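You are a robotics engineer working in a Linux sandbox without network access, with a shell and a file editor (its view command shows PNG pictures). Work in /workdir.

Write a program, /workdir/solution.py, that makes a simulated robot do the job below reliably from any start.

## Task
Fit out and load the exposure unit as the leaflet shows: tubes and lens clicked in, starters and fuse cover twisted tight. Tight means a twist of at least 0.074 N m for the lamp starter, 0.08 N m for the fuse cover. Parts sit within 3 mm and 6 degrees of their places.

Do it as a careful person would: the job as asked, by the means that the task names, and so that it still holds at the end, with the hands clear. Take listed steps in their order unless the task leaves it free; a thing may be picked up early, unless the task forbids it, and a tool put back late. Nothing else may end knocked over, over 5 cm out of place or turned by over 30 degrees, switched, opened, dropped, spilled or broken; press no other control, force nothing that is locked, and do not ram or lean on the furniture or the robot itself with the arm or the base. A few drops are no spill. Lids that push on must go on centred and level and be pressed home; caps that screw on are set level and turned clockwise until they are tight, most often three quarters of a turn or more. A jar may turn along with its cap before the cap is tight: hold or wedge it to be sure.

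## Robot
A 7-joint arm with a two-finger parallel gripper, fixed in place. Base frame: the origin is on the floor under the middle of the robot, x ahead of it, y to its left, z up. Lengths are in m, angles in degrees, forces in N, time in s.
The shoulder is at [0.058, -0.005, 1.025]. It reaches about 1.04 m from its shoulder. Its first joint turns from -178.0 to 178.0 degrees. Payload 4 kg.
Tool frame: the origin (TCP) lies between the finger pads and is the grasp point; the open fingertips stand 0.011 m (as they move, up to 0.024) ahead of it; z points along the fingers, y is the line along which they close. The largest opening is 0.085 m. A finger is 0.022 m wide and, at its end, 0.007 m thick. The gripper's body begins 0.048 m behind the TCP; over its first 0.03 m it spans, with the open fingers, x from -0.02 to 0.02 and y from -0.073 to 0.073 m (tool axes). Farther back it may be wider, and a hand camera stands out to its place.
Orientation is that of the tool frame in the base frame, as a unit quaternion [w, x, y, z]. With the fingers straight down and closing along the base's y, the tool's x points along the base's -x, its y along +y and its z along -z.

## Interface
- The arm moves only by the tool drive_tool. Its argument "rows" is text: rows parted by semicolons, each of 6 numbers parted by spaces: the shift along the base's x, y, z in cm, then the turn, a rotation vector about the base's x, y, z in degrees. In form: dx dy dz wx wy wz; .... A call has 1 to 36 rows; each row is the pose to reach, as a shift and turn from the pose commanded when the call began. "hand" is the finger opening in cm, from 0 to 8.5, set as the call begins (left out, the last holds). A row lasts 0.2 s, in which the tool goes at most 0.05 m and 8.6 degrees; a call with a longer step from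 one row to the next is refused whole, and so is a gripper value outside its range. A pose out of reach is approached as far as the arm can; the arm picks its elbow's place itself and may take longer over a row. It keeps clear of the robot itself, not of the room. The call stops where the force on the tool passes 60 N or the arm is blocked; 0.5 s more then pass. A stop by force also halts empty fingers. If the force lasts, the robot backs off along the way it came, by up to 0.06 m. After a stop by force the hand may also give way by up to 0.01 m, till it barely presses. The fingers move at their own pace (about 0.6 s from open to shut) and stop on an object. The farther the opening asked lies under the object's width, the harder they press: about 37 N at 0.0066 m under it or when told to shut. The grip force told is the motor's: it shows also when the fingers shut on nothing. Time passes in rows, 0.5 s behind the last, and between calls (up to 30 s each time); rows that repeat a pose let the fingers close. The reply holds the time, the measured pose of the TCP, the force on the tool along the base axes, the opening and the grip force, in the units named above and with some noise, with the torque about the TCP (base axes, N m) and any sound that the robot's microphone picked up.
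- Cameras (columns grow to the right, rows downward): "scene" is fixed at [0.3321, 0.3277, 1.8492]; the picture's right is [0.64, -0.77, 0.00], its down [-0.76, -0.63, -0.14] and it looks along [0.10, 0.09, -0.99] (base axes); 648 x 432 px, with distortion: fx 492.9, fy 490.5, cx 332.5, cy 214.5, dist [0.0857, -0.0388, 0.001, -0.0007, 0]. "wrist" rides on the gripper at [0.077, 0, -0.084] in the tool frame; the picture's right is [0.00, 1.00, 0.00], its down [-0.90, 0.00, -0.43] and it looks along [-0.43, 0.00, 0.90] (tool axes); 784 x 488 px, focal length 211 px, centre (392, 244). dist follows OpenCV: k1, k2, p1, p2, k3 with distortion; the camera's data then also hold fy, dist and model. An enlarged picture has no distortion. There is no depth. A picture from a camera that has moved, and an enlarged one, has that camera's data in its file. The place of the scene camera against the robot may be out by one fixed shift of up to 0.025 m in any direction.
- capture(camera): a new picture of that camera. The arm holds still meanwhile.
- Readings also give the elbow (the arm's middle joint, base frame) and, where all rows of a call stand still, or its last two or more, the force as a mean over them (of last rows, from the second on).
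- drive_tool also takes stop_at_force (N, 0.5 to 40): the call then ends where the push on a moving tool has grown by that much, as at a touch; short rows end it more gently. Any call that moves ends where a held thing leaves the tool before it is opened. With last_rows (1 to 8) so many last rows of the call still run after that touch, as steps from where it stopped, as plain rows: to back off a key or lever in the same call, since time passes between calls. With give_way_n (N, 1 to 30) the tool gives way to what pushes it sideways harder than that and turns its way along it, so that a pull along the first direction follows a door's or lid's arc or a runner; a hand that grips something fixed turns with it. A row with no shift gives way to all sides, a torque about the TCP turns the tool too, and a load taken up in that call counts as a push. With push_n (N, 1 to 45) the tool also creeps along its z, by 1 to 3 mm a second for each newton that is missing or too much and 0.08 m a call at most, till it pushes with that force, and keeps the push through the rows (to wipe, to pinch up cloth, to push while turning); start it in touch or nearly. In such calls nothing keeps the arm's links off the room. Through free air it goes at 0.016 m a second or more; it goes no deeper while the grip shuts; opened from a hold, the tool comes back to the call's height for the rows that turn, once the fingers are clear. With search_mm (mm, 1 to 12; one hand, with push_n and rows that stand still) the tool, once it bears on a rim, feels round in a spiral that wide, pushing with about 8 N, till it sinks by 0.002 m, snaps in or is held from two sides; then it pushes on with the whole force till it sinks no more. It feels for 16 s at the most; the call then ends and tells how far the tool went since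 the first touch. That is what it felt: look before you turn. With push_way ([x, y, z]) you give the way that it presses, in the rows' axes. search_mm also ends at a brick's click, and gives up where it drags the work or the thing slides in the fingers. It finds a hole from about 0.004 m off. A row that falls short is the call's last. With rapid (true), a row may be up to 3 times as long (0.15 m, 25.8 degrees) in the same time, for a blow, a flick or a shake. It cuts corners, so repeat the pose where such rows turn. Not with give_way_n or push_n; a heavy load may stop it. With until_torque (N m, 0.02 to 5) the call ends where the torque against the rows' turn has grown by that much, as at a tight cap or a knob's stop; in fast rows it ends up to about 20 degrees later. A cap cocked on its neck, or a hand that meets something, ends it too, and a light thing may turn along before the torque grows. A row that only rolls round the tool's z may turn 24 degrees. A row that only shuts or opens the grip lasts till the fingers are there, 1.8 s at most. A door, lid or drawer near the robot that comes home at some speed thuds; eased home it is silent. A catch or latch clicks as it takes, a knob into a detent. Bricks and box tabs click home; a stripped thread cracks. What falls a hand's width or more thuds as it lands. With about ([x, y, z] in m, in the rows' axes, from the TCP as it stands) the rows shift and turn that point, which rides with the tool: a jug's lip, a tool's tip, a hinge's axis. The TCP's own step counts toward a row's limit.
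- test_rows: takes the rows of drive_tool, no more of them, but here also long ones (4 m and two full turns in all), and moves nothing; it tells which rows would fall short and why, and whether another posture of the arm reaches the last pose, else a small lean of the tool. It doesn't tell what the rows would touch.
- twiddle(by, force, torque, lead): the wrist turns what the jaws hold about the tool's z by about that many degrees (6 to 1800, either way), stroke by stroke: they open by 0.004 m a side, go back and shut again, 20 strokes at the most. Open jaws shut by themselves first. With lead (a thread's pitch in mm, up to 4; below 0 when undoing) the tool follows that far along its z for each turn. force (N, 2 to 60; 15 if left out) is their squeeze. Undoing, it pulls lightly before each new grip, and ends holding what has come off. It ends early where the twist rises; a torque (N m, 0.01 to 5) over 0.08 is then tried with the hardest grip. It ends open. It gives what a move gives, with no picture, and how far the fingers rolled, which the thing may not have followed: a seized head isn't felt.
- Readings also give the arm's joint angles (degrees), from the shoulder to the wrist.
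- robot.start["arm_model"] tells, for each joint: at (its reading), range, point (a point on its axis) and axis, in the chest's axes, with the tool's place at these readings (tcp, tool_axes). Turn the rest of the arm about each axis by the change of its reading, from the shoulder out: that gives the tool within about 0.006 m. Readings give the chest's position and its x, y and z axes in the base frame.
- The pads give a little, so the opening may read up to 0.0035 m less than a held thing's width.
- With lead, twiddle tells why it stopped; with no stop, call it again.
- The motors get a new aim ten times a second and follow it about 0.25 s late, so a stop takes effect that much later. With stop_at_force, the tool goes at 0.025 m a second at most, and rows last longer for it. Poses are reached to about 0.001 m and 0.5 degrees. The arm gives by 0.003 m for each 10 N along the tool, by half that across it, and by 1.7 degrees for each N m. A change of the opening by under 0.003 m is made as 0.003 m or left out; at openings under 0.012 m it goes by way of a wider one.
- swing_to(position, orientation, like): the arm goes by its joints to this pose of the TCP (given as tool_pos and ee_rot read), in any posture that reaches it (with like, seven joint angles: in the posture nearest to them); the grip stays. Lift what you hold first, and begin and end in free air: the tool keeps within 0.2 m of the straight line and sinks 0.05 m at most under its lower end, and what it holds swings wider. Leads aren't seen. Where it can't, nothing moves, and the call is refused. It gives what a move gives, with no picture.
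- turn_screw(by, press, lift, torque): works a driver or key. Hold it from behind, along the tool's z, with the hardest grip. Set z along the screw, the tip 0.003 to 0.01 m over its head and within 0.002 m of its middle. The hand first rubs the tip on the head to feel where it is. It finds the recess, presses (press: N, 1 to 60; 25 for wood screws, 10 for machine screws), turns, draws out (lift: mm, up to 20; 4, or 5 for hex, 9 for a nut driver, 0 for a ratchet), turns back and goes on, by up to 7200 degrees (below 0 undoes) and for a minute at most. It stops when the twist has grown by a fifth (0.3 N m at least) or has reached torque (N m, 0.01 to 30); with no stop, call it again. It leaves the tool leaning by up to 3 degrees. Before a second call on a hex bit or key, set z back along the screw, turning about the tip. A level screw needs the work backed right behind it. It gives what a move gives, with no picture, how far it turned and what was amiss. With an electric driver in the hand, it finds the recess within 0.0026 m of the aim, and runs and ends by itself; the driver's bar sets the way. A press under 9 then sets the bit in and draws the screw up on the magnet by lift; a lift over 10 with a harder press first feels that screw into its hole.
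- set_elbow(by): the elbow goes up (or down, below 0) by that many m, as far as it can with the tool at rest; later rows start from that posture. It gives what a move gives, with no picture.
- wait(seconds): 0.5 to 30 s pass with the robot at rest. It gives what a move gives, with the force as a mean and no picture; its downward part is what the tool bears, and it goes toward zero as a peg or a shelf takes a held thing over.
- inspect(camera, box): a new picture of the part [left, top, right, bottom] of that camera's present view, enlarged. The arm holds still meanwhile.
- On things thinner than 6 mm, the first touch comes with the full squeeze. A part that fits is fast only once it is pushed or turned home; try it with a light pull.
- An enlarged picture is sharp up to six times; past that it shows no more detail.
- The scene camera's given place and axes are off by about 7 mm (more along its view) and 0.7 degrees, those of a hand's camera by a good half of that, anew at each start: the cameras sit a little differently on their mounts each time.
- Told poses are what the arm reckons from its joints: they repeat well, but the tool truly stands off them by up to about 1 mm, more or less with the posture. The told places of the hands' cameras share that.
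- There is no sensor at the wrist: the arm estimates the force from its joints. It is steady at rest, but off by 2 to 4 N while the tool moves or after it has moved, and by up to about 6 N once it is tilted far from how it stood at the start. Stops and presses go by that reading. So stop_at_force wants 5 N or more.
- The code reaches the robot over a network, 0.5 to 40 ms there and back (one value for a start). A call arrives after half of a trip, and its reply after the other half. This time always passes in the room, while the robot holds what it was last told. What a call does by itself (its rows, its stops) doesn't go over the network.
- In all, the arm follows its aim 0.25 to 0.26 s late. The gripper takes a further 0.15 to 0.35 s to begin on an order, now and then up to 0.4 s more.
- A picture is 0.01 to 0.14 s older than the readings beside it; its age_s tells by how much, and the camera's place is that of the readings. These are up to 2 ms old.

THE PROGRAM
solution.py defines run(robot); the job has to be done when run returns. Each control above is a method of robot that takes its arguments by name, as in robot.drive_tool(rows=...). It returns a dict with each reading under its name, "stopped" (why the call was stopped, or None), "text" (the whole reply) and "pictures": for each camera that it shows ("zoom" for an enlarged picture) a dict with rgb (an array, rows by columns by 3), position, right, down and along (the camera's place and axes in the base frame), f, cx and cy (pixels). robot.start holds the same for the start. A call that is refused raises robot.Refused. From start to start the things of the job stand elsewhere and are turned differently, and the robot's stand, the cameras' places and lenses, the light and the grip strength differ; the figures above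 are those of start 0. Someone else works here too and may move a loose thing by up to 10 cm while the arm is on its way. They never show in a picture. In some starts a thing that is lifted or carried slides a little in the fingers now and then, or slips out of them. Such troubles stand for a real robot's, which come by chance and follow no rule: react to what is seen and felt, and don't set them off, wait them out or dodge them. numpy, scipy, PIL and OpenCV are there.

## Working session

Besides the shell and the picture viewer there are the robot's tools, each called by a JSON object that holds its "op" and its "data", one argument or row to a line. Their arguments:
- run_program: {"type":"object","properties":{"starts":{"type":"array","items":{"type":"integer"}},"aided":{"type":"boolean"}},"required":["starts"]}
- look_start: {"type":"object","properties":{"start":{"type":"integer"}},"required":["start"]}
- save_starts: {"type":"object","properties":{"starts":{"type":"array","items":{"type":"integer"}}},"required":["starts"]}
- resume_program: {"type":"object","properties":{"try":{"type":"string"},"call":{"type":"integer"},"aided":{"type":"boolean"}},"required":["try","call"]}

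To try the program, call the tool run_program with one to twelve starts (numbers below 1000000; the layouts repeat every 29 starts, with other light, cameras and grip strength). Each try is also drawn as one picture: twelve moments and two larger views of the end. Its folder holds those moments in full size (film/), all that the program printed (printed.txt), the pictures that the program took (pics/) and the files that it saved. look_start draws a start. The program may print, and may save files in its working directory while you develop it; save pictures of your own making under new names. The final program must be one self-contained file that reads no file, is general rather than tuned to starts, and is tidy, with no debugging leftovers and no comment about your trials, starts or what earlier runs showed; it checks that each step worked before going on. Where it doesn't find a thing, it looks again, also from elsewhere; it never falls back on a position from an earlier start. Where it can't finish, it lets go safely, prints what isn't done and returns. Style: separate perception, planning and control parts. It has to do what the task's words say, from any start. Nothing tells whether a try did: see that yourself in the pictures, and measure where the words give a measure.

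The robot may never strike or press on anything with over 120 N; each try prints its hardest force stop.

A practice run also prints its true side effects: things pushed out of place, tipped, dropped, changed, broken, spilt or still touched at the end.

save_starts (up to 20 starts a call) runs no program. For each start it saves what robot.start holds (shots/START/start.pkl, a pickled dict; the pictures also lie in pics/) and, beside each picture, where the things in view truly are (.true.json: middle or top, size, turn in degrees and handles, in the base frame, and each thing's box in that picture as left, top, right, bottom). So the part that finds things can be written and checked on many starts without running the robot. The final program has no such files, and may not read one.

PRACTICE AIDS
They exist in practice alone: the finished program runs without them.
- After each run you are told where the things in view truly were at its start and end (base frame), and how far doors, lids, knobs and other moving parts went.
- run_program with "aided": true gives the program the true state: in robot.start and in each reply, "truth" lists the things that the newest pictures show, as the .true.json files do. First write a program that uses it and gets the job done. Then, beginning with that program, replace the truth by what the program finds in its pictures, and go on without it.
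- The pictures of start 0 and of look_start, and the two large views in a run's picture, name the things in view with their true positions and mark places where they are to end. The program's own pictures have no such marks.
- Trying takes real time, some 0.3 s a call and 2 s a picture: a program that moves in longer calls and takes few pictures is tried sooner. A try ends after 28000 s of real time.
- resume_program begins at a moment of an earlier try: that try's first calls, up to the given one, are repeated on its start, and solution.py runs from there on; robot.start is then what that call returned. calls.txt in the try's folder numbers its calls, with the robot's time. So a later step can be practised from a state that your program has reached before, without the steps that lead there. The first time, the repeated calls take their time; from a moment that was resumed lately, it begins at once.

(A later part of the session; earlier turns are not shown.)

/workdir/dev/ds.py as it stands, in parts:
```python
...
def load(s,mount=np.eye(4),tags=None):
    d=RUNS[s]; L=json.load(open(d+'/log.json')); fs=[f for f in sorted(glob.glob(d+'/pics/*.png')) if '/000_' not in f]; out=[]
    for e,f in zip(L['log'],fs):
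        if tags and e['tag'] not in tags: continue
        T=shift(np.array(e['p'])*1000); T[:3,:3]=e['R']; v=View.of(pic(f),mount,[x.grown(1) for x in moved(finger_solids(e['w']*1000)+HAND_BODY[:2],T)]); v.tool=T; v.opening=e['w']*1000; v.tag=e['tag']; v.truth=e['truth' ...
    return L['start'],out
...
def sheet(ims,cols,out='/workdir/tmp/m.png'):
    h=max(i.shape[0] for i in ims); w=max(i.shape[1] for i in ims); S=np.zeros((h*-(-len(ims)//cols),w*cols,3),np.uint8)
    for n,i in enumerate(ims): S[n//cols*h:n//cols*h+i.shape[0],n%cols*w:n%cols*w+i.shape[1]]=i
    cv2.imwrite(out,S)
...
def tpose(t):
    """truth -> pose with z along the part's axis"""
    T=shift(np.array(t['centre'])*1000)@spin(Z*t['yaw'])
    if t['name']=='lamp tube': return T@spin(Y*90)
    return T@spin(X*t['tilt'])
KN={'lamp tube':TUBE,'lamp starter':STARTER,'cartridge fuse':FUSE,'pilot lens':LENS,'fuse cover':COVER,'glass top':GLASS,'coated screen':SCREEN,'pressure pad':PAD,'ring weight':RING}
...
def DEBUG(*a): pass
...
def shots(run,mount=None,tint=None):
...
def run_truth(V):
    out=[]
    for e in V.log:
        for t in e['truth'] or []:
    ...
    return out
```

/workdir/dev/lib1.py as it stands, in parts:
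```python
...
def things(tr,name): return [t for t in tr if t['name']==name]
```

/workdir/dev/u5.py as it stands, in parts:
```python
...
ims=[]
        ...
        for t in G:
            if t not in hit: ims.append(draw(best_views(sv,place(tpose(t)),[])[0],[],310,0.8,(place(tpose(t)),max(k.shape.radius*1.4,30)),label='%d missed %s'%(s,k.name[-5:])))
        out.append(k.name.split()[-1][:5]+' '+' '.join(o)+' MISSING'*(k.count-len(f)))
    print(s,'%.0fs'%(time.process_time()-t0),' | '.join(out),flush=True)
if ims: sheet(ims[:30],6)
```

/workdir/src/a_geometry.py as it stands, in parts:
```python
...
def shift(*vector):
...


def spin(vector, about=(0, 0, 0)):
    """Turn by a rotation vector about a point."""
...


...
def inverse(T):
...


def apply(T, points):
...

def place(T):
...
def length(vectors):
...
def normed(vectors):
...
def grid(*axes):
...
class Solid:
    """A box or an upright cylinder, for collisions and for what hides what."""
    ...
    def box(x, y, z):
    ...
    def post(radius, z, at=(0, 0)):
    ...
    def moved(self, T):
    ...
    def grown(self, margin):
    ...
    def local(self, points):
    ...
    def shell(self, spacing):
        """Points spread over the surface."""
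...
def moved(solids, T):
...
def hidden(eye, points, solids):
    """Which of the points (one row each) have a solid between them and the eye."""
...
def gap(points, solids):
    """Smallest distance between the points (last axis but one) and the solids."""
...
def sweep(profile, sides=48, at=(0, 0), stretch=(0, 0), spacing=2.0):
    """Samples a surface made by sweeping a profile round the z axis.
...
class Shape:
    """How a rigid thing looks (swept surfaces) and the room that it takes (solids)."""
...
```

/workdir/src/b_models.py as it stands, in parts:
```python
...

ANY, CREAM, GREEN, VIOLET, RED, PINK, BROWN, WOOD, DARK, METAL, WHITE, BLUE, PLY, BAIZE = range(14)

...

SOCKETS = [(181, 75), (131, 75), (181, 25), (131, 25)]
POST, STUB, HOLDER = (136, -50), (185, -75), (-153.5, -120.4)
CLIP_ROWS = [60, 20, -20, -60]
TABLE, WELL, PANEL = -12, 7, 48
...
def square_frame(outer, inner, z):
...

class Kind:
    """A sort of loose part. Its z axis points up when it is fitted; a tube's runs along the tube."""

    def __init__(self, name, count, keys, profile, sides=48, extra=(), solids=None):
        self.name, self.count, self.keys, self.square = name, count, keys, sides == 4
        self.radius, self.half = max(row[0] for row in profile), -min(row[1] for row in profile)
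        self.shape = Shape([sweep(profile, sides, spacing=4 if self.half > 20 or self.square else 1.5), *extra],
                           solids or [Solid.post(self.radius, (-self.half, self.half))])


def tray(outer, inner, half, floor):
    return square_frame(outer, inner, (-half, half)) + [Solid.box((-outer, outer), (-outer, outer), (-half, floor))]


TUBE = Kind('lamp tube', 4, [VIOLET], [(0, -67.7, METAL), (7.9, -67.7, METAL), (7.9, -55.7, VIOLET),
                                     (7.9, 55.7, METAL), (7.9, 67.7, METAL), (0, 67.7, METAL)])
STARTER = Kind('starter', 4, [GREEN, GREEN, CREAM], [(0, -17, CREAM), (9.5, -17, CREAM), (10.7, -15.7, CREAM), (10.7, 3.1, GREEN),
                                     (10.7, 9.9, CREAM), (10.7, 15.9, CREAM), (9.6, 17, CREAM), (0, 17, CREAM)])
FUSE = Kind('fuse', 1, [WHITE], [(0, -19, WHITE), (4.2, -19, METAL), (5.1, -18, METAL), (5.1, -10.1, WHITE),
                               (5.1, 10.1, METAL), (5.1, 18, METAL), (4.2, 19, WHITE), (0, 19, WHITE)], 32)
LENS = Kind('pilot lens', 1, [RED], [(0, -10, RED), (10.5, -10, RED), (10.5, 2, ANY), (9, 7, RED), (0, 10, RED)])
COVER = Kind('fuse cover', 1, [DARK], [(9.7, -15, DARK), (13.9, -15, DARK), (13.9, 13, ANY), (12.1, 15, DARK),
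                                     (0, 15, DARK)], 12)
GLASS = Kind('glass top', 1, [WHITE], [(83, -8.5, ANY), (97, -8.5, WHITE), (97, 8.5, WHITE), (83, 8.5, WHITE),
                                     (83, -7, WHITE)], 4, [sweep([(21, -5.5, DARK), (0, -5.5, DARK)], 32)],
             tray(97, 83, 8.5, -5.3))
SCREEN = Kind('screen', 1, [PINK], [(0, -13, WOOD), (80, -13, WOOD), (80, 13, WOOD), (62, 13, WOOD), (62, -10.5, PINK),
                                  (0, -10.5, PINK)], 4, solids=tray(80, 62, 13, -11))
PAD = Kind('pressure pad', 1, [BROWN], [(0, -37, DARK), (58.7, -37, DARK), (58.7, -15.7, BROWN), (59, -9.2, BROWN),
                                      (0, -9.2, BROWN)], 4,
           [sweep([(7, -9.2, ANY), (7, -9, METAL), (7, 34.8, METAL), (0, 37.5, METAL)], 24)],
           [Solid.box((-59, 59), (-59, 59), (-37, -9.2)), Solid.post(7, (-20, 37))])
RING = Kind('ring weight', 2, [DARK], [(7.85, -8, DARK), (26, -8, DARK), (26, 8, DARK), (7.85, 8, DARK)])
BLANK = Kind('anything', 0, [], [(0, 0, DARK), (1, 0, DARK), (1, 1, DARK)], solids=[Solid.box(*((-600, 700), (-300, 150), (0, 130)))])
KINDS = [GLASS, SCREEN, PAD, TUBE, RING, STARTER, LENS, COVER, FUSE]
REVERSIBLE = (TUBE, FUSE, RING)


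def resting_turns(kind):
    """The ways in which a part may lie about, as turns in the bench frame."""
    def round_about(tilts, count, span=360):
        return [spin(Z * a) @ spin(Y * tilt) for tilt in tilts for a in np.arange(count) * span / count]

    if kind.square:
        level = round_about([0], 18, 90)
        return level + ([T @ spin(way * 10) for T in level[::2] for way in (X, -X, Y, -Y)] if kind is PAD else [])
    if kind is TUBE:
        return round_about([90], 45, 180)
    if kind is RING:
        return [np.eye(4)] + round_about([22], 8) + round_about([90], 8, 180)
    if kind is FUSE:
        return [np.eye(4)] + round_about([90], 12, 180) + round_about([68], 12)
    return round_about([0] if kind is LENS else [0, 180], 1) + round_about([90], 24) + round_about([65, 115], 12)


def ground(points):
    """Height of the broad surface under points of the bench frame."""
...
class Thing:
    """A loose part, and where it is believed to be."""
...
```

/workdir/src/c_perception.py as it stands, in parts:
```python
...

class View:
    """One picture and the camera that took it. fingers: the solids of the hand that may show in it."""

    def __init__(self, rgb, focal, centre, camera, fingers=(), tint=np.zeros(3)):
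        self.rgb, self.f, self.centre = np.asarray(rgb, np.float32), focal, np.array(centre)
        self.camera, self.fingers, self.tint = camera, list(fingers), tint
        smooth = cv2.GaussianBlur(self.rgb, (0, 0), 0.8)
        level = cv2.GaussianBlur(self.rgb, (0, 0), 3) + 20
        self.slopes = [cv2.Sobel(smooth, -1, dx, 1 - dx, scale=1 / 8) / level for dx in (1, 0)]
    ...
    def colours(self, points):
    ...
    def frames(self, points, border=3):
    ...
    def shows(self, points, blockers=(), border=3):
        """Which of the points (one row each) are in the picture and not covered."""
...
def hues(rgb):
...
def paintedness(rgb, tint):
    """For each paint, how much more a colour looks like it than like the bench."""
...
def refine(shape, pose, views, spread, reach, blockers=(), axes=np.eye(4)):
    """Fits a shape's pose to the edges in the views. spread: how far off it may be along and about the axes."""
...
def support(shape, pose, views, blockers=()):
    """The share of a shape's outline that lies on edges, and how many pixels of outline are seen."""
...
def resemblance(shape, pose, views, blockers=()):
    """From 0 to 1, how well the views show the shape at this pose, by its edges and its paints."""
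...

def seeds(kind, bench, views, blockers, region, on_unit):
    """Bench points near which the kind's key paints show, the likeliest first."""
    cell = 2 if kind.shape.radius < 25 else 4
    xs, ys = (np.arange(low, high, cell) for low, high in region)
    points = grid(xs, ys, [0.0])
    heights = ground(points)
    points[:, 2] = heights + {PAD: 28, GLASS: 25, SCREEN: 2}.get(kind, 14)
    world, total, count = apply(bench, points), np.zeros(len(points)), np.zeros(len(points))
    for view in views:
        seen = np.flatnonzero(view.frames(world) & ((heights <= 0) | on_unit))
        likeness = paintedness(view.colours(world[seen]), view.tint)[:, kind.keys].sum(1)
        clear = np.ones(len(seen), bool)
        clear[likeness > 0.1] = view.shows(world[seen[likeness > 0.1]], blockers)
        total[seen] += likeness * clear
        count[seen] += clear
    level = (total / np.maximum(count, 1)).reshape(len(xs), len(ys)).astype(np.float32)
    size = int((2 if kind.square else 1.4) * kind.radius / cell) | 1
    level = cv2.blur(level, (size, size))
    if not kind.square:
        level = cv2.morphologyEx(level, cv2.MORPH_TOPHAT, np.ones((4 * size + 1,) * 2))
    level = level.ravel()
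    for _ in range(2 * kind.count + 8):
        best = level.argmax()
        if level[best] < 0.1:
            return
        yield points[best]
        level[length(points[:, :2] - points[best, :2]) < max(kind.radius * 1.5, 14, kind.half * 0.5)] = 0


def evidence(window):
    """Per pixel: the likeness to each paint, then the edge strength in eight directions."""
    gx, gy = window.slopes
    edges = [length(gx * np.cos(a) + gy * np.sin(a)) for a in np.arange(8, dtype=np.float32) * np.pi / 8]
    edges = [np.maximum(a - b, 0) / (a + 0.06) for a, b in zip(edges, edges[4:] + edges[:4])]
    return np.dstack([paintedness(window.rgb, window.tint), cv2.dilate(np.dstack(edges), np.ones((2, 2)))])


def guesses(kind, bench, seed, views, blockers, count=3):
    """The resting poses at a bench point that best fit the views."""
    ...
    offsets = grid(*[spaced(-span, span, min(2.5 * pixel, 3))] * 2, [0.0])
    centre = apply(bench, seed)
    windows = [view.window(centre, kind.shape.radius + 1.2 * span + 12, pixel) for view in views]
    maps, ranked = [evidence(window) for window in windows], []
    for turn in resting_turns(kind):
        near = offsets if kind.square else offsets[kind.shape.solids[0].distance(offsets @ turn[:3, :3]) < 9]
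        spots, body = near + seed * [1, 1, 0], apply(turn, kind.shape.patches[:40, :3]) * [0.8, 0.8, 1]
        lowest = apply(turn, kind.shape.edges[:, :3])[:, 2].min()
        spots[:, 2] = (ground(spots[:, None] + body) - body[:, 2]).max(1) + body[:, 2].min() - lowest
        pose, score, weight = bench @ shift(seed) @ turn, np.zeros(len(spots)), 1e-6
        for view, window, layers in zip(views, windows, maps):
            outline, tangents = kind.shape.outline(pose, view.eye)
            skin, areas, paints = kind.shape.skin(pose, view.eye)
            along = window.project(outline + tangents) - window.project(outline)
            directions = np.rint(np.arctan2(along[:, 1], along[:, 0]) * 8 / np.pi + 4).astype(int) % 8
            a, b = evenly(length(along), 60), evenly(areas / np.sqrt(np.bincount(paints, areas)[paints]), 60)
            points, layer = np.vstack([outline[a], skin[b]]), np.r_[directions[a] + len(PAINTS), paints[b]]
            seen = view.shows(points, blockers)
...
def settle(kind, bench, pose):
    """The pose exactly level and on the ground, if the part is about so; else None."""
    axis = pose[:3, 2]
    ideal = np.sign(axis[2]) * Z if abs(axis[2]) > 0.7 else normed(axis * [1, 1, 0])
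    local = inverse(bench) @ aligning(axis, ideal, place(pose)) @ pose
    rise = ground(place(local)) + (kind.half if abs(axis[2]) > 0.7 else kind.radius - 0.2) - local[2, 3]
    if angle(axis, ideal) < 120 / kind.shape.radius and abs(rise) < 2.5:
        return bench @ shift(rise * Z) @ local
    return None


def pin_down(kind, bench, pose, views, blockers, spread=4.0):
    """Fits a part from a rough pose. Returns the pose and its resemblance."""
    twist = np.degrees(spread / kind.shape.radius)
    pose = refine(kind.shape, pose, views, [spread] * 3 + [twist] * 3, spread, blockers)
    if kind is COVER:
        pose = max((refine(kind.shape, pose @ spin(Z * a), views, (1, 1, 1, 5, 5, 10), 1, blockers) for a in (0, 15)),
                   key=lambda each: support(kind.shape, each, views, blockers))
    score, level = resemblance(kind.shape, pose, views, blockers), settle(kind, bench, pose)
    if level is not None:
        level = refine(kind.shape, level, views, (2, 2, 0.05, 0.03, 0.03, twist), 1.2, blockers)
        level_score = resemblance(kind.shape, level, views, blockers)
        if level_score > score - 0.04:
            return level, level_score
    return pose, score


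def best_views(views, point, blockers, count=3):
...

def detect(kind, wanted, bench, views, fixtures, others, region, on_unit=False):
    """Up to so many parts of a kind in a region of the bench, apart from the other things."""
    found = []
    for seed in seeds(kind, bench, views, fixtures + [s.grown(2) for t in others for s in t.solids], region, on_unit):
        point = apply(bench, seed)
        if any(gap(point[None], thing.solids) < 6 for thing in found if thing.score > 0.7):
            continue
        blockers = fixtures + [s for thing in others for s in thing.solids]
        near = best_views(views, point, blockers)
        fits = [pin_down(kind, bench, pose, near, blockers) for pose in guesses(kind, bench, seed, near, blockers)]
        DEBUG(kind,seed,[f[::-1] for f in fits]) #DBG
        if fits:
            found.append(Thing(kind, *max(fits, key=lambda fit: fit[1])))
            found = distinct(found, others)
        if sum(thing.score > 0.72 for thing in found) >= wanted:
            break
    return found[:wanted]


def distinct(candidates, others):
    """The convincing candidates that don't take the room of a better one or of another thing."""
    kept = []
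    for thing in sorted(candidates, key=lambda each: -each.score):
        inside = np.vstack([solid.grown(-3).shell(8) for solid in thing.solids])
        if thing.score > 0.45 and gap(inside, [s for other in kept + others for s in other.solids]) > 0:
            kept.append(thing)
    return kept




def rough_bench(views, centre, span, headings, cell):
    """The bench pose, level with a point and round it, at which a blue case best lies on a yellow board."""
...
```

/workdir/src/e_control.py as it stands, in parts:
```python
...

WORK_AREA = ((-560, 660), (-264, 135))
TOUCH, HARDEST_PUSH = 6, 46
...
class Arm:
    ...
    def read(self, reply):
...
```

View /workdir/tmp/m.png

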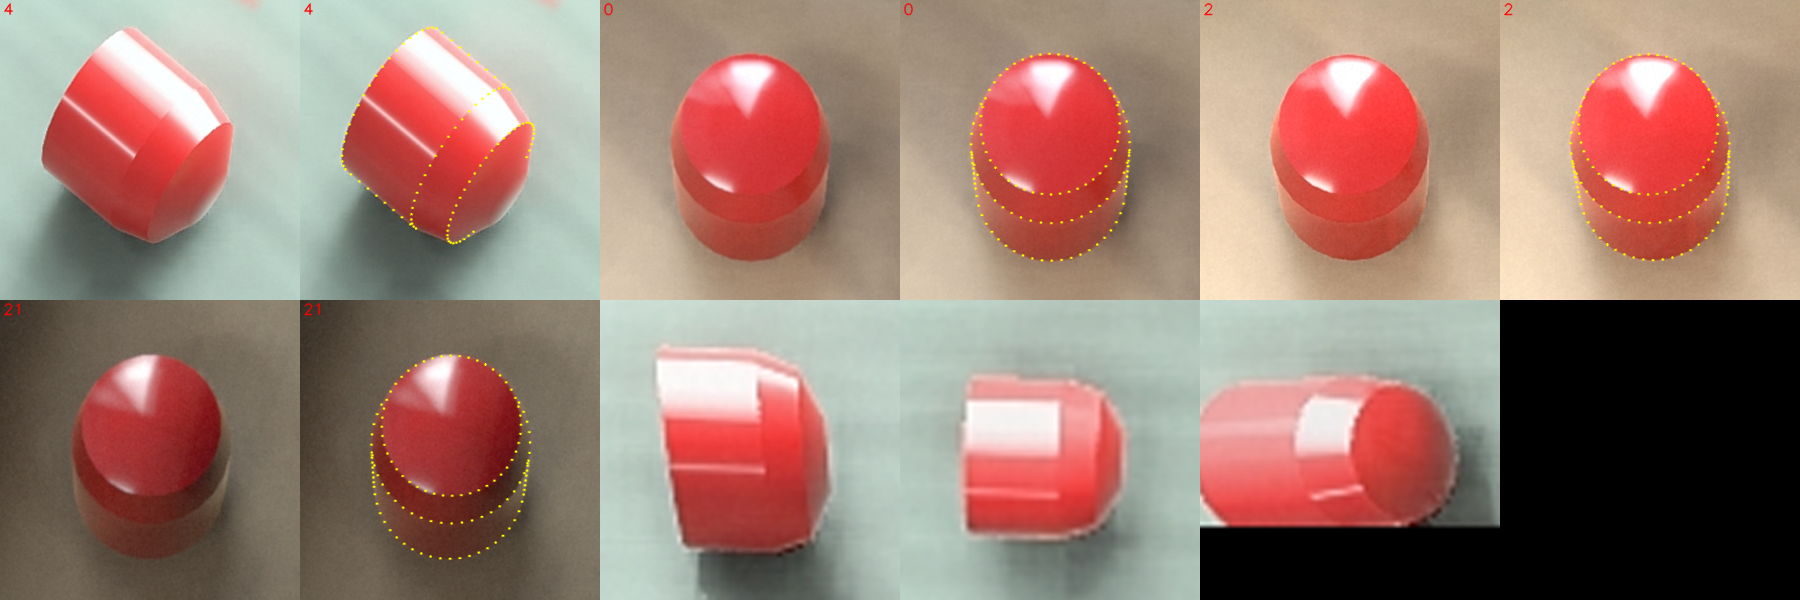

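```bash
cd /workdir; export OMP_NUM_THREADS=1 OPENBLAS_NUM_THREADS=1
cat > tmp/ed.py <<'E'
def sub(path,*pairs):
    s=open('/workdir/'+path).read()
    for a,b in zip(pairs[::2],pairs[1::2]):
        assert s.count(a)==1,(s.count(a),a)
        s=s.replace(a,b)
    open('/workdir/'+path,'w').write(s)
def between(path,a,b,new):
    """replace from the start of a up to (not including) b; b=None: to the end"""
    s=open('/workdir/'+path).read(); assert s.count(a)==1,(s.count(a),a); i=s.index(a); j=len(s) if b is None else s.index(b,i+1)
    open('/workdir/'+path,'w').write(s[:i]+new+s[j:])
E
cat > tmp/e.py <<'E'
from ed import *
between('src/b_models.py','ANY, CREAM,','SOCKETS =','''ANY, CREAM, GREEN, VIOLET, RED, PINK, BROWN, WOOD, DARK, IRON, METAL, WHITE, CHINA, BLUE, PLY, BAIZE = range(16)

# Each paint's log red/green, log blue/green and log brightness in white light, then their spreads.
PAINTS = np.array([[0, 0, 0, 1, 1, 2], [0.05, -0.135, 0.3, 0.035, 0.04, 0.4],
                   [-0.5, -0.41, -0.55, 0.2, 0.12, 0.45], [0.07, 0.25, 0.2, 0.05, 0.07, 0.5],
                   [1.1, -0.08, -0.4, 0.45, 0.16, 0.6], [0.8, 0.39, -0.25, 0.2, 0.13, 0.5],
                   [0.25, -0.22, -0.46, 0.05, 0.06, 0.35], [0.27, -0.43, -0.2, 0.08, 0.08, 0.5],
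                   [0.02, -0.02, -0.7, 0.05, 0.07, 0.45], [-0.02, 0.05, -0.4, 0.04, 0.055, 0.45],
                   [0.05, -0.09, -0.1, 0.07, 0.11, 0.7], [0.01, -0.02, 0.4, 0.04, 0.055, 0.35],
                   [0.04, -0.08, 0.28, 0.04, 0.055, 0.35], [-0.1, 0.14, -0.6, 0.04, 0.05, 0.45],
                   [0.13, -0.22, 0, 0.035, 0.04, 0.6], [-0.11, -0.07, -0.1, 0.03, 0.035, 0.6]], np.float32)

''')
sub('src/b_models.py','CLIP_ROWS = [60, 20, -20, -60]','CLIP_ROWS = [60, -60, 20, -20]')
between('src/b_models.py','class Kind:','def resting_turns','''class Kind:
    """A sort of loose part. Its z axis points up when it is fitted; a tube's runs along the tube.

    keys: the paints that give it away. levels: the heights over the ground at which they show.
    perch: how far over the ground it rests.
    """

    def __init__(self, name, count, keys, levels, profile, sides=48, extra=(), solids=None, perch=0.0):
        self.name, self.count, self.keys, self.levels, self.perch = name, count, keys, levels, perch
        self.square = sides == 4
        self.radius, self.half = max(row[0] for row in profile), -min(row[1] for row in profile)
        self.shape = Shape([sweep(profile, sides, spacing=4 if self.half > 20 or self.square else 1.5), *extra],
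                           solids or [Solid.post(self.radius, (-self.half, self.half))])


def tray(outer, inner, half, floor):
    return square_frame(outer, inner, (-half, half)) + [Solid.box((-outer, outer), (-outer, outer), (-half, floor))]


TUBE = Kind('lamp tube', 4, [VIOLET], [14],
            [(0, -67.7, METAL), (7.9, -67.7, METAL), (7.9, -55.7, VIOLET), (7.9, 55.7, METAL), (7.9, 67.7, METAL),
             (0, 67.7, METAL)])
STARTER = Kind('lamp starter', 4, [GREEN, GREEN, CREAM], [14, 30],
               [(0, -17, CREAM), (9.5, -17, CREAM), (10.7, -15.7, CREAM), (10.7, 3.1, GREEN), (10.7, 9.9, CREAM),
                (10.7, 15.9, CREAM), (9.6, 17, CREAM), (0, 17, CREAM)])
FUSE = Kind('fuse', 1, [CHINA], [7, 22, 36],
            [(0, -19, CHINA), (4.2, -19, METAL), (5.1, -18, METAL), (5.1, -10.1, CHINA), (5.1, 10.1, METAL),
             (5.1, 18, METAL), (4.2, 19, CHINA), (0, 19, CHINA)], 32)
LENS = Kind('pilot lens', 1, [RED], [14],
            [(0, -10, RED), (10.5, -10, RED), (10.5, 2, RED), (9, 7, RED), (0, 10, RED)])
COVER = Kind('fuse cover', 1, [DARK], [20],
             [(9.7, -15, DARK), (13.9, -15, DARK), (13.9, 13, ANY), (12.1, 15, DARK), (0, 15, DARK)], 12)
GLASS = Kind('glass top', 1, [WHITE], [25],
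             [(83, -8.5, ANY), (97, -8.5, WHITE), (97, 8.5, WHITE), (83, 8.5, WHITE), (83, -7, WHITE)], 4,
             [sweep([(21, -5.5, DARK), (0, -5.5, DARK)], 32)], tray(97, 83, 8.5, -5.3), perch=7.7)
SCREEN = Kind('coated screen', 1, [PINK], [2],
              [(0, -13, WOOD), (80, -13, WOOD), (80, 13, WOOD), (62, 13, WOOD), (62, -10.5, PINK), (0, -10.5, PINK)], 4,
              solids=tray(80, 62, 13, -11))
PAD = Kind('pressure pad', 1, [BROWN], [28],
           [(0, -37, DARK), (58.7, -37, DARK), (58.7, -15.7, BROWN), (59, -9.2, BROWN), (0, -9.2, BROWN)], 4,
           [sweep([(7, -9.2, ANY), (7, -9, METAL), (7, 34.8, METAL), (0, 37.5, METAL)], 24)],
           [Solid.box((-59, 59), (-59, 59), (-37, -9.2)), Solid.post(7, (-20, 37))])
RING = Kind('ring weight', 2, [IRON], [14], [(7.85, -8, IRON), (26, -8, IRON), (26, 8, IRON), (7.85, 8, IRON)])
KINDS = [GLASS, SCREEN, PAD, TUBE, RING, STARTER, LENS, COVER, FUSE]
REVERSIBLE = (TUBE, FUSE, RING)


''')
between('src/c_perception.py','def seeds(','def evidence','''def paint_map(kind, points, views, blockers):
    """For each point, how much the views that show it see the kind's key paints there."""
    total, count = np.zeros(len(points)), np.zeros(len(points))
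    for view in views:
        seen = np.flatnonzero(view.frames(points))
        likeness = paintedness(view.colours(points[seen]), view.tint)[:, kind.keys].sum(1)
        clear = np.ones(len(seen), bool)
        clear[likeness > 0.1] = view.shows(points[seen[likeness > 0.1]], blockers)
        total[seen] += likeness * clear
        count[seen] += clear
    return total / np.maximum(count, 1)


def seeds(kind, bench, views, blockers, region, on_unit):
    """Bench points near which the kind's key paints show, the likeliest first."""
    cell = 2 if kind.shape.radius < 25 else 4
    xs, ys = (np.arange(low, high, cell) for low, high in region)
    floor = grid(xs, ys, [0.0])
    floor[:, 2] = ground(floor)
    points, size = floor + Z * np.array(kind.levels)[:, None, None], int((2 if kind.square else 1.4) * kind.radius / cell) | 1
    scores = []
    for layer in points:
        score = paint_map(kind, apply(bench, layer), views, blockers) * ((floor[:, 2] <= 0) | on_unit)
        score = cv2.blur(score.reshape(len(xs), len(ys)).astype(np.float32), (size, size))
        scores.append(score if kind.square else cv2.morphologyEx(score, cv2.MORPH_TOPHAT, np.ones((4 * size + 1,) * 2)))
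    points, scores = points.reshape(-1, 3), np.ravel(scores)
    for _ in range(2 * kind.count + 10):
        best = scores.argmax()
        if scores[best] < 0.1:
            return
        yield points[best]
        scores[length(points[:, :2] - points[best, :2]) < max(kind.radius * 1.5, 14, kind.half * 0.5)] = 0


''')
sub('src/c_perception.py',".max(1) + body[:, 2].min() - lowest\n",".max(1) + body[:, 2].min() - lowest + kind.perch\n",
"+ (kind.half if abs(axis[2]) > 0.7 else kind.radius - 0.2) - local[2, 3]","+ (kind.half + kind.perch if abs(axis[2]) > 0.7 else kind.radius - 0.2) - local[2, 3]",
"""    if kind is COVER:
        pose = max((refine(kind.shape, pose @ spin(Z * a), views, (1, 1, 1, 5, 5, 10), 1, blockers) for a in (0, 15)),
                   key=lambda each: support(kind.shape, each, views, blockers))
""","""    rivals = {COVER: [spin(Z * a) for a in (0, 15)], TUBE: [shift(Z * a) for a in (0, -4, 4, -12, 12)]}.get(kind)
    if rivals:
        pose = max((refine(kind.shape, pose @ T, views, (2, 2, 2, 5, 5, 10), 1.5, blockers) for T in rivals),
                   key=lambda each: resemblance(kind.shape, each, views, blockers))
""")
E
cd tmp; python e.py; cd ../dev; rm -f ../tmp/m.png; python u5.py 58 59 60 61 62 63 > ../tmp/o1 & cd /workdir/dev; sed 's#sheet(ims\[:30\],6)#sheet(ims[:30],6,"/workdir/tmp/m2.png")#' u5.py > u5b.py; python u5b.py 64 65 66 67 68 69; wait; cat ../tmp/o1
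```

```text
58 9s top 0.84 | scree 0.84 | pad 0.80 | tube 0.92 0.91 0.89 0.83 | weigh 0.98 0.86 | start 0.92 0.91 0.89 0.84 | lens 0.71 | cover 0.79 | fuse 0.47(369mm 0d)
59 8s top 0.85 | scree 0.63(18mm 0d) | pad 0.92 | tube 0.93 0.93 0.93 0.90 | weigh 0.95 0.62(864mm 0d) | start 0.93 0.93 0.93 0.92 | lens 0.87 | cover 0.84 | fuse  MISSINGTraceback (most recent call last):
  File "/workdir/dev/u5b.py", line 14, in <module>
    if e>3 or a>6 or th.score<0.6: ims.append(draw(best_views(sv,place(th.pose),fx)[0],[(k.shape,th.pose)],310,0.8,(place(th.pose),max(k.shape.radius*1.4,30)),label='%d %s %s'%(s,k.name[-5:],o[-1])))
                                                   ~~~~~~~~~~~~~~~~~~~~~~~~~~~~~~~~^^^
IndexError: list index out of range
Traceback (most recent call last):
  File "/workdir/dev/u5.py", line 14, in <module>
    if e>3 or a>6 or th.score<0.6: ims.append(draw(best_views(sv,place(th.pose),fx)[0],[(k.shape,th.pose)],310,0.8,(place(th.pose),max(k.shape.radius*1.4,30)),label='%d %s %s'%(s,k.name[-5:],o[-1])))
                                                   ~~~~~~~~~~~~~~~~~~~~~~~~~~~~~~~~^^^
IndexError: list index out of range
```

```bash
cd /workdir/dev; export OMP_NUM_THREADS=1 OPENBLAS_NUM_THREADS=1; rm u5b.py
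python - <<'E'
s=open('u5.py').read()
s=s.replace("best_views(sv,place(th.pose),fx)[0]","(best_views(sv,place(th.pose),[]) or sv)[0]").replace("best_views(sv,place(tpose(t)),[])[0]","(best_views(sv,place(tpose(t)),[]) or sv)[0]").replace("sheet(ims[:30],6)","sheet(ims[:18],6,os.environ.get('O','/workdir/tmp/m.png'))").replace(',310,',',250,')
open('u5.py','w').write(s)
E
python u5.py 58 59 60 61 62 63 > ../tmp/o1 & O=/workdir/tmp/m2.png python u5.py 64 65 66 67 68 69; wait; cat ../tmp/o1; python -c "
import cv2,numpy as np
cv2.imwrite('../tmp/m.png',np.vstack([cv2.imread('../tmp/m.png'),cv2.imread('../tmp/m2.png')]))"
```

```text
64 7s top 0.89 | scree 0.94 | pad 0.83 | tube 0.93 0.92 0.91 0.90 | weigh 0.99 0.79(147mm 0d) | start 0.93 0.93 0.91 0.90 | lens 0.97 | cover 0.85 | fuse 0.48(107mm 0d)
65 8s top 0.76 | scree 0.81 | pad 0.74 | tube 0.80 0.78 0.78 0.77 | weigh 0.65(107mm 0d) 0.60(182mm 0d) | start 0.92 0.90 0.83 0.80 | lens 0.79 | cover 0.85 | fuse 0.75
66 9s top 0.85 | scree 0.87 | pad 0.86 | tube 0.92 0.90 0.89 0.89 | weigh 0.91 0.65(74mm 0d) | start 0.94 0.93 0.92 0.91 | lens 0.84 | cover 0.66 | fuse 0.81
67 7s top 0.85 | scree 0.90 | pad 0.94 | tube 0.95 0.93 0.91 0.91 | weigh 0.94 0.87 | start 0.95 0.95 0.95 0.92 | lens 0.88 | cover 0.83 | fuse  MISSING
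68 8s top 0.79 | scree 0.86 | pad 0.73 | tube 0.88 0.88 0.87 0.87 | weigh 0.96 0.62(863mm 0d) | start 0.90 0.88 0.87 0.75 | lens 0.78 | cover 0.84 | fuse 0.77
69 9s top 0.84 | scree 0.92 | pad 0.82 | tube 0.88 0.87 0.87(4mm 0d) 0.86(3mm 0d) | weigh 0.55(134mm 0d) 0.55(192mm 0d) | start 0.95 0.93 0.91 0.87 | lens 0.70 | cover 0.78 | fuse  MISSING
58 9s top 0.84 | scree 0.84 | pad 0.80 | tube 0.92 0.91 0.89 0.83 | weigh 0.98 0.86 | start 0.92 0.91 0.89 0.84 | lens 0.71 | cover 0.79 | fuse 0.47(369mm 0d)
59 8s top 0.85 | scree 0.63(18mm 0d) | pad 0.92 | tube 0.93 0.93 0.93 0.90 | weigh 0.95 0.62(864mm 0d) | start 0.93 0.93 0.93 0.92 | lens 0.87 | cover 0.84 | fuse  MISSING
60 6s top 0.84 | scree 0.93 | pad 0.86 | tube 0.91 0.91 0.90 0.88 | weigh 0.95 0.88 | start 0.96 0.92 0.88 0.85 | lens 0.84 | cover 0.84 | fuse 0.57(300mm 0d)
61 6s top 0.81 | scree 0.97 | pad 0.93 | tube 0.94 0.92 0.92 0.91 | weigh 0.99 0.94 | start 0.95 0.94 0.94 0.90 | lens 0.89 | cover 0.89 | fuse 0.76
62 7s top 0.84 | scree 0.92 | pad 0.88 | tube 0.95 0.93 0.91 0.90 | weigh 0.99 0.98 | start 0.97 0.93 0.93 0.92 | lens 0.72(1115mm 23d) | cover 0.88 | fuse  MISSING
63 7s top 0.89 | scree 0.92 | pad 0.88 | tube 0.92 0.88 0.87 0.84 | weigh 0.91 0.85 | start 0.94 0.91 0.90 0.83 | lens 0.85 | cover 0.87 | fuse 0.64(479mm 0d)
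```

View /workdir/tmp/m.png

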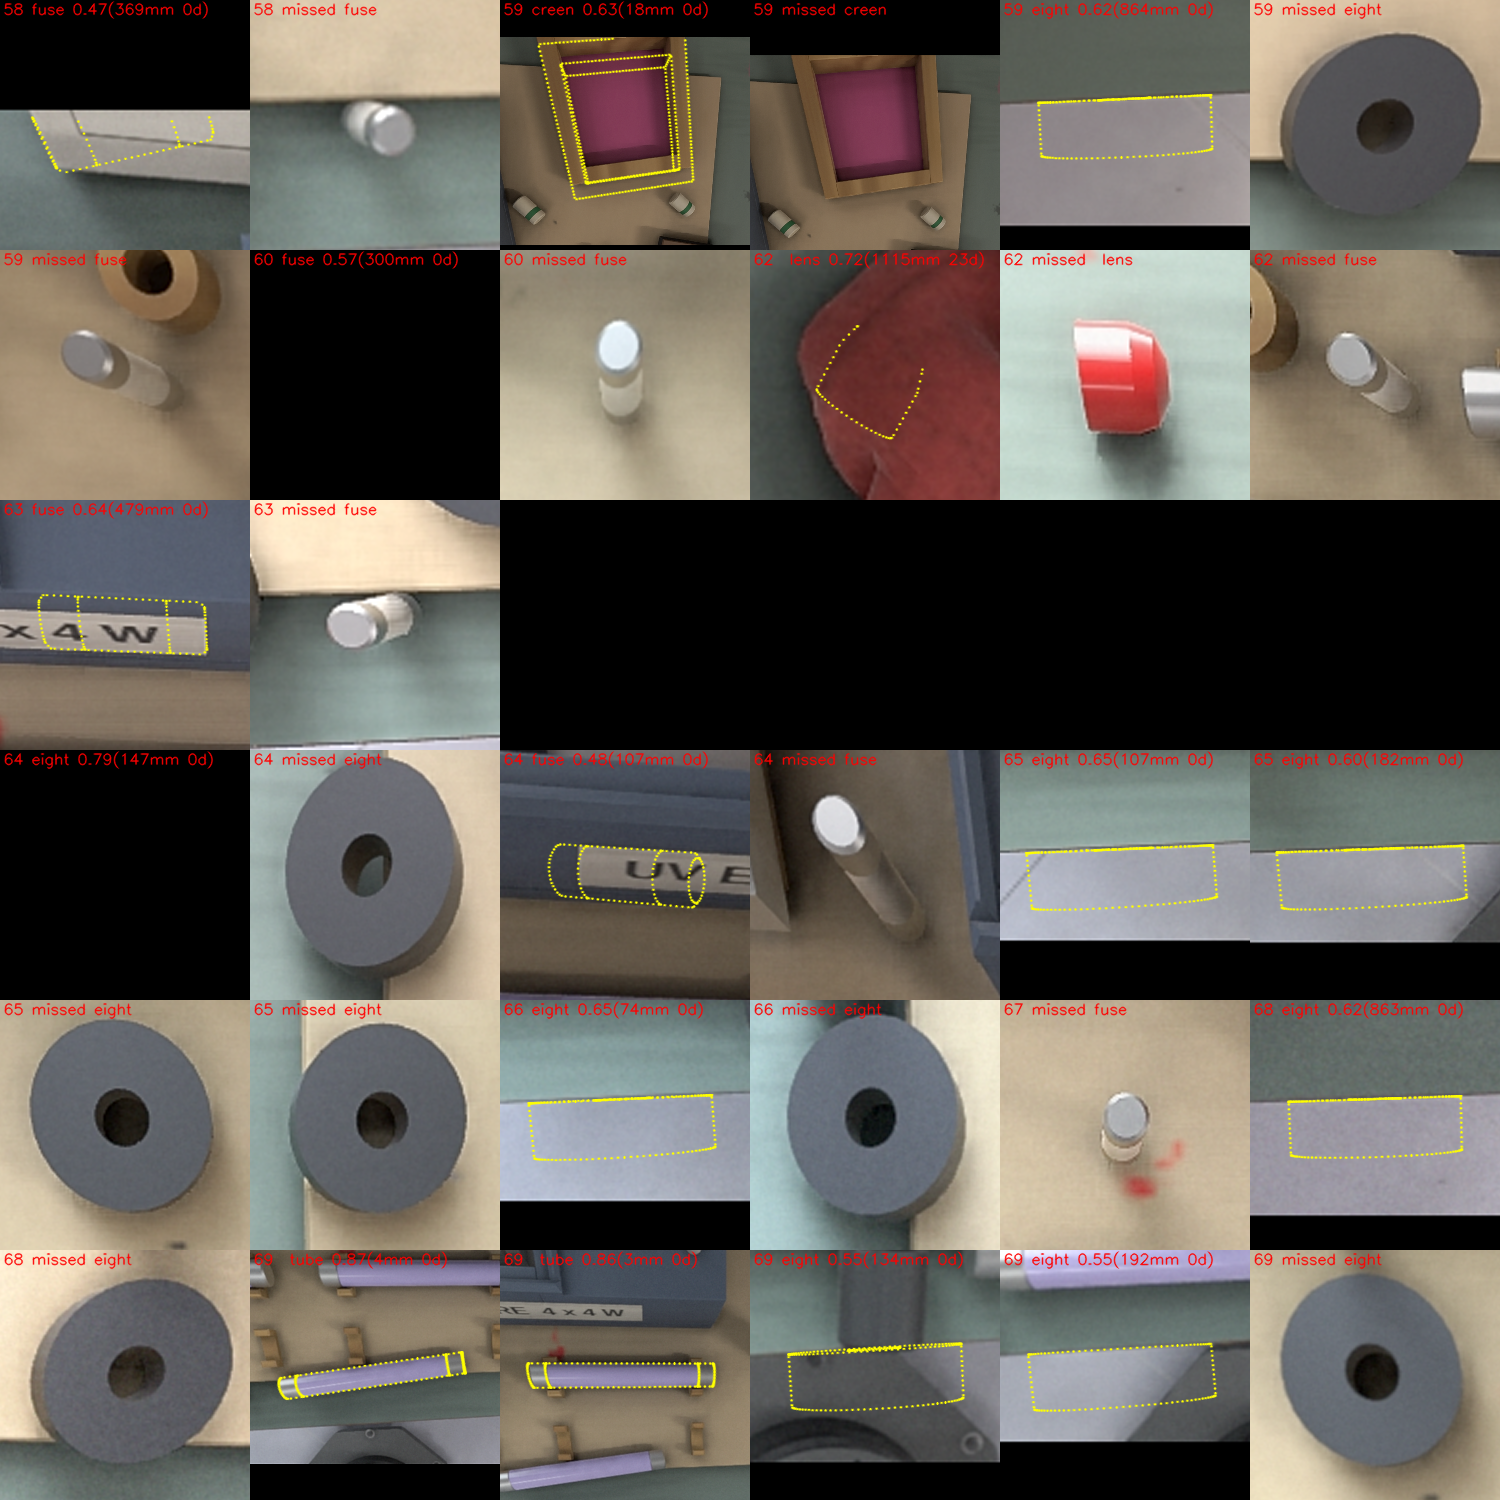

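```bash
cd /workdir/tmp; export OMP_NUM_THREADS=1 OPENBLAS_NUM_THREADS=1
cat > e.py <<'E'
from ed import *
sub('src/b_models.py',"[CHINA], [7, 22, 36],\n            [(0, -19, CHINA)","[WHITE], [7, 22, 37],\n            [(0, -19, WHITE)","(4.2, 19, CHINA), (0, 19, CHINA)","(4.2, 19, WHITE), (0, 19, WHITE)",
"[0.04, -0.08, 0.28, 0.04, 0.055, 0.35]","[0.05, -0.1, 0.2, 0.05, 0.07, 0.45]","[0.01, -0.02, 0.4, 0.04, 0.055, 0.35]","[0.01, -0.02, 0.35, 0.04, 0.055, 0.4]")
sub('src/e_control.py',"((-560, 660), (-264, 135))","((-560, 660), (-246, 135))")
sub('src/c_perception.py',"def paint_map(",'''def spill(kind, pose, views):
    """How much the surroundings of a supposed part have its paints too, as they do on a cloth or a label."""
    solids, likenesses = moved(kind.shape.solids, pose), [np.zeros(1)]
    halo = np.vstack([solid.grown(4).shell(kind.shape.radius / 4) for solid in solids])
    for view in views:
        beside = view.frames(halo) & ~hidden(view.eye, 2 * halo - view.eye, [solid.grown(1.5) for solid in solids])
        likenesses.append(paintedness(view.colours(halo[beside]), view.tint)[:, kind.keys].max(1))
    return np.concatenate(likenesses).mean()


def paint_map(''',
"""        DEBUG(kind,seed,[f[::-1] for f in fits]) #DBG
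        if fits:
            found.append(Thing(kind, *max(fits, key=lambda fit: fit[1])))
""","""        DEBUG(kind,seed,[f[::-1] for f in fits]) #DBG
        if fits:
            pose, score = max(fits, key=lambda fit: fit[1])
            found.append(Thing(kind, pose, score * (1 - spill(kind, pose, near) ** 1.5)))
""")
E
python e.py; cd ../dev; V=1 python u5.py 65 | grep -E "ring|^65" | head -24
```

```text
     ring weight [-256.   10.   14.] [0.45 0.44 0.44]
     ring weight [-256.   10.   14.] [0.15 0.16 0.18]
     ring weight [-272. -158.   14.] [0.65 0.6  0.6 ]
     ring weight [-272. -158.   14.] [0.96 0.97 0.96]
     ring weight [-380. -166.   14.] [0.65 0.6  0.58]
     ring weight [-380. -166.   14.] [0.9  0.91 0.97]
65 8s top 0.76 | scree 0.85 | pad 0.71 | tube 0.90 0.83 0.81 0.77 | weigh 0.97 0.97 | start 0.92 0.90 0.83 0.80 | lens 0.77 | cover 0.84 | fuse 0.75
```

```bash
cd /workdir/dev; export OMP_NUM_THREADS=1 OPENBLAS_NUM_THREADS=1
cat > r5.sh <<'E'
cd /workdir/dev; export OMP_NUM_THREADS=1 OPENBLAS_NUM_THREADS=1; rm -f ../tmp/m.png ../tmp/m2.png
python u5.py 58 59 60 61 62 63 > ../tmp/o1 & O=/workdir/tmp/m2.png python u5.py 64 65 66 67 68 69 > ../tmp/o2; wait; cat ../tmp/o1 ../tmp/o2; python -c "
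import cv2,numpy as np
cv2.imwrite('../tmp/m.png',np.vstack([i for i in (cv2.imread('../tmp/m.png'),cv2.imread('../tmp/m2.png')) if i is not None]))"
E
bash r5.sh
```

```text
58 7s top 0.83 | scree 0.84 | pad 0.79 | tube 0.92 0.88 0.87 0.77 | weigh 0.98 0.90 | start 0.92 0.91 0.89 0.84 | lens 0.69 | cover 0.79 | fuse 0.79
59 6s top 0.85 | scree 0.63(17mm 0d) | pad 0.92 | tube 0.93 0.93 0.91 0.90 | weigh 0.95 0.94 | start 0.93 0.93 0.93 0.92 | lens 0.86 | cover 0.83 | fuse 0.82
60 6s top 0.83 | scree 0.93 | pad 0.84 | tube 0.92 0.90 0.88 0.86 | weigh 0.95 0.87 | start 0.96 0.92 0.88 0.85 | lens 0.82 | cover 0.75 | fuse 0.53(299mm 0d)
61 5s top 0.85 | scree 0.97 | pad 0.91 | tube 0.94 0.93 0.92 0.92 | weigh 0.99 0.91 | start 0.95 0.94 0.94 0.90 | lens 0.88 | cover 0.89 | fuse 0.76
62 6s top 0.85 | scree 0.92 | pad 0.87 | tube 0.95 0.92 0.91 0.90 | weigh 0.99 0.98 | start 0.97 0.93 0.93 0.91 | lens 0.92 | cover 0.88 | fuse 0.80
63 5s top 0.84 | scree 0.92 | pad 0.86 | tube 0.93 0.92 0.88 0.86 | weigh 0.91 0.85 | start 0.93 0.91 0.89 0.83 | lens 0.84 | cover 0.87 | fuse 0.78
64 6s top 0.89 | scree 0.94 | pad 0.83 | tube 0.93 0.91 0.90 0.89 | weigh 0.99 0.94 | start 0.93 0.93 0.91 0.90 | lens 0.92 | cover 0.85 | fuse 0.82
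65 8s top 0.76 | scree 0.85 | pad 0.71 | tube 0.90 0.83 0.81 0.77 | weigh 0.97 0.97 | start 0.92 0.90 0.83 0.80 | lens 0.77 | cover 0.84 | fuse 0.75
66 8s top 0.85 | scree 0.87 | pad 0.84 | tube 0.92 0.90 0.89 0.89 | weigh 0.92 0.90 | start 0.94 0.93 0.91 0.91 | lens 0.82 | cover 0.65 | fuse 0.75
67 5s top 0.85 | scree 0.90 | pad 0.93 | tube 0.92 0.91 0.90 0.90 | weigh 0.94 0.91 | start 0.95 0.95 0.95 0.92 | lens 0.85 | cover 0.83 | fuse 0.79
68 6s top 0.79 | scree 0.86 | pad 0.72 | tube 0.90 0.88 0.87 0.87 | weigh 0.96 0.92 | start 0.90 0.87 0.87 0.75 | lens 0.76 | cover 0.84 | fuse 0.77
69 9s top 0.84 | scree 0.92 | pad 0.79 | tube 0.90 0.90 0.87 0.87(4mm 0d) | weigh 0.99 0.98 | start 0.95 0.93 0.91 0.86 | lens 0.68 | cover 0.71 | fuse 0.81
```

```bash
cd /workdir/dev; export OMP_NUM_THREADS=1 OPENBLAS_NUM_THREADS=1
V=1 python u5.py 60 | grep -E "   fuse \[" | head -30; cat > u7.py <<'E'
from ds import *
s=60
B,M,tint=pickle.load(open('/workdir/tmp/cal%d.pkl'%s,'rb')); V=shots('0*_start%d'%s,M,tint); sv=V[8:20]; tr=run_truth(V)
t=[t for t in tr if KN[t['name']] is FUSE][0]; P=place(tpose(t))+18*Z; print(apply(inverse(B),P),tint)
for v in sv:
    if v.frames(P[None])[0]: print(v.colours(P[None]),hues(v.colours(P[None]))-tint,paintedness(v.colours(P[None]),tint)[0,WHITE])
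E
python u7.py
```

```text
     fuse [ -96. -142.   22.] [0.4  0.38 0.38]
     fuse [ -96. -142.   22.] [0.25 0.35 0.23]
     fuse [  28. -142.   22.] [0.37 0.37 0.35]
     fuse [  28. -142.   22.] [0.5  0.27 0.17]
     fuse [  74. -188.   22.] [0.39 0.38 0.35]
     fuse [  74. -188.   22.] [0.48 0.32 0.18]
     fuse [  72. -142.   22.] [0.41 0.39 0.36]
     fuse [  72. -142.   22.] [0.25 0.51]
     fuse [-138.  134.   25.] [0.4  0.38 0.33]
     fuse [-138.  134.   25.] [0.55 0.27]
     fuse [ 620. -246.   25.] [0.56 0.55 0.54]
     fuse [ 620. -246.   25.] [0.29 0.27 0.3 ]
     fuse [ 638. -246.   25.] [0.57 0.57 0.57]
     fuse [ 638. -246.   25.] [0.33 0.32 0.36]
     fuse [-118.  134.   25.] [0. 0. 0.]
     fuse [-118.  134.   25.] []
     fuse [ 658. -246.   25.] [0.58 0.58 0.58]
     fuse [ 658. -246.   25.] [0.37 0.33 0.37]
     fuse [-180.   94.   37.] [0.58 0.54 0.53]
     fuse [-180.   94.   37.] [0. 0. 0.]
     fuse [-198.   94.   37.] [0.54 0.52 0.49]
     fuse [-198.   94.   37.] [0.   0.   0.25]
     fuse [-212.   94.   37.] [0.53 0.47 0.45]
     fuse [-212.   94.   37.] [0.   0.42]
[-252.45 -119.43   37.  ] [-0.05  0.03  4.69]
[[216. 231. 239.]] [[-0.02  0.01  0.78]] 0.8871577
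```

```bash
cd /workdir/tmp; export OMP_NUM_THREADS=1 OPENBLAS_NUM_THREADS=1
cat > e.py <<'E'
from ed import *
between('src/c_perception.py','def paint_map(','def seeds(','''def paint_map(kind, points, views, fixtures, known, beyond):
    """For each point, how much of the kind's key paints shows there, leaving out known things up to so far beyond it."""
    total, count = np.zeros(len(points)), np.zeros(len(points))
    for view in views:
        seen = np.flatnonzero(view.frames(points))
        likeness = paintedness(view.colours(points[seen]), view.tint)[:, kind.keys].sum(1)
        clear, painted = np.ones(len(seen), bool), points[seen[likeness > 0.1]]
        clear[likeness > 0.1] = (view.shows(painted, fixtures)
                                 & ~hidden(view.eye, painted + beyond * normed(painted - view.eye), known))
        total[seen] += likeness * clear
        count[seen] += clear
    return total / np.maximum(count, 1)


''')
between('src/c_perception.py','def seeds(','def evidence(','''def seeds(kind, bench, views, fixtures, others, region, anywhere):
    """Bench points near which the kind's key paints show, the likeliest first."""
    cell = 2 if kind.shape.radius < 25 else 4
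    size = int((2 if kind.square else 1.4) * kind.radius / cell) | 1
    xs, ys = (np.arange(low, high, cell) for low, high in region)
    floor = grid(xs, ys, [0.0])
    floor[:, 2] = ground(floor)
    points, scores = floor + Z * np.array(kind.levels)[:, None, None], []
    known = [solid.grown(2) for thing in others for solid in thing.solids]
    for layer in points:
        score = paint_map(kind, apply(bench, layer), views, fixtures, known, 0 if anywhere else 60)
        score = cv2.blur(np.float32(score * ((floor[:, 2] <= 0) | anywhere)).reshape(len(xs), -1), (size, size))
        scores.append(score if kind.square else cv2.morphologyEx(score, cv2.MORPH_TOPHAT, np.ones((4 * size + 1,) * 2)))
    points, scores = points.reshape(-1, 3), np.ravel(scores)
    for _ in range(2 * kind.count + 10 + 15 * anywhere):
        best = scores.argmax()
        if scores[best] < 0.1:
            return
        yield points[best]
        scores[length(points[:, :2] - points[best, :2]) < max(kind.radius * 1.5, 14, kind.half * 0.5)] = 0


''')
between('src/c_perception.py','def detect(','def distinct(','''def detect(kind, wanted, bench, views, fixtures, others, region, anywhere=False):
    """Up to so many parts of a kind in a region of the bench; with anywhere, also on the unit and on other things."""
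    found, blockers = [], fixtures + [solid for thing in others for solid in thing.solids]
    for seed in seeds(kind, bench, views, fixtures, others, region, anywhere):
        point = apply(bench, seed)
        near = best_views(views, point, blockers)
        if not near or any(gap(point[None], thing.solids) < 6 for thing in found if thing.score > SURE):
            continue
        fits = [pin_down(kind, bench, pose, near, blockers) for pose in guesses(kind, bench, seed, near, blockers)]
        DEBUG(kind,seed,[f[::-1] for f in fits]) #DBG
        if fits:
            pose, score = max(fits, key=lambda fit: fit[1])
            found = distinct(found + [Thing(kind, pose, score * (1 - spill(kind, pose, near) ** 1.5))], others)
        if sum(thing.score > SURE for thing in found) >= wanted:
            break
    return found[:wanted]


''')
sub('src/c_perception.py',"class View:","LIKELY, SURE = 0.45, 0.72\n\n\nclass View:","""        inside = np.vstack([solid.grown(-3).shell(8) for solid in thing.solids])
        if thing.score > 0.45 and gap(inside, [s""","""        core = np.vstack([solid.grown(-3).shell(8) for solid in thing.solids])
        if thing.score > LIKELY and gap(core, [s""","    return kept\n\n\n\n\n","    return kept\n\n\n")
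E
python e.py; bash ../dev/r5.sh | cut -c1-4,150-
```

```text
58 8
59 6use 0.82
60 7291mm 0d)
61 6
62 6
63 6
64 6
65 9
66 9
67 6
68 6
69 8se 0.81
```

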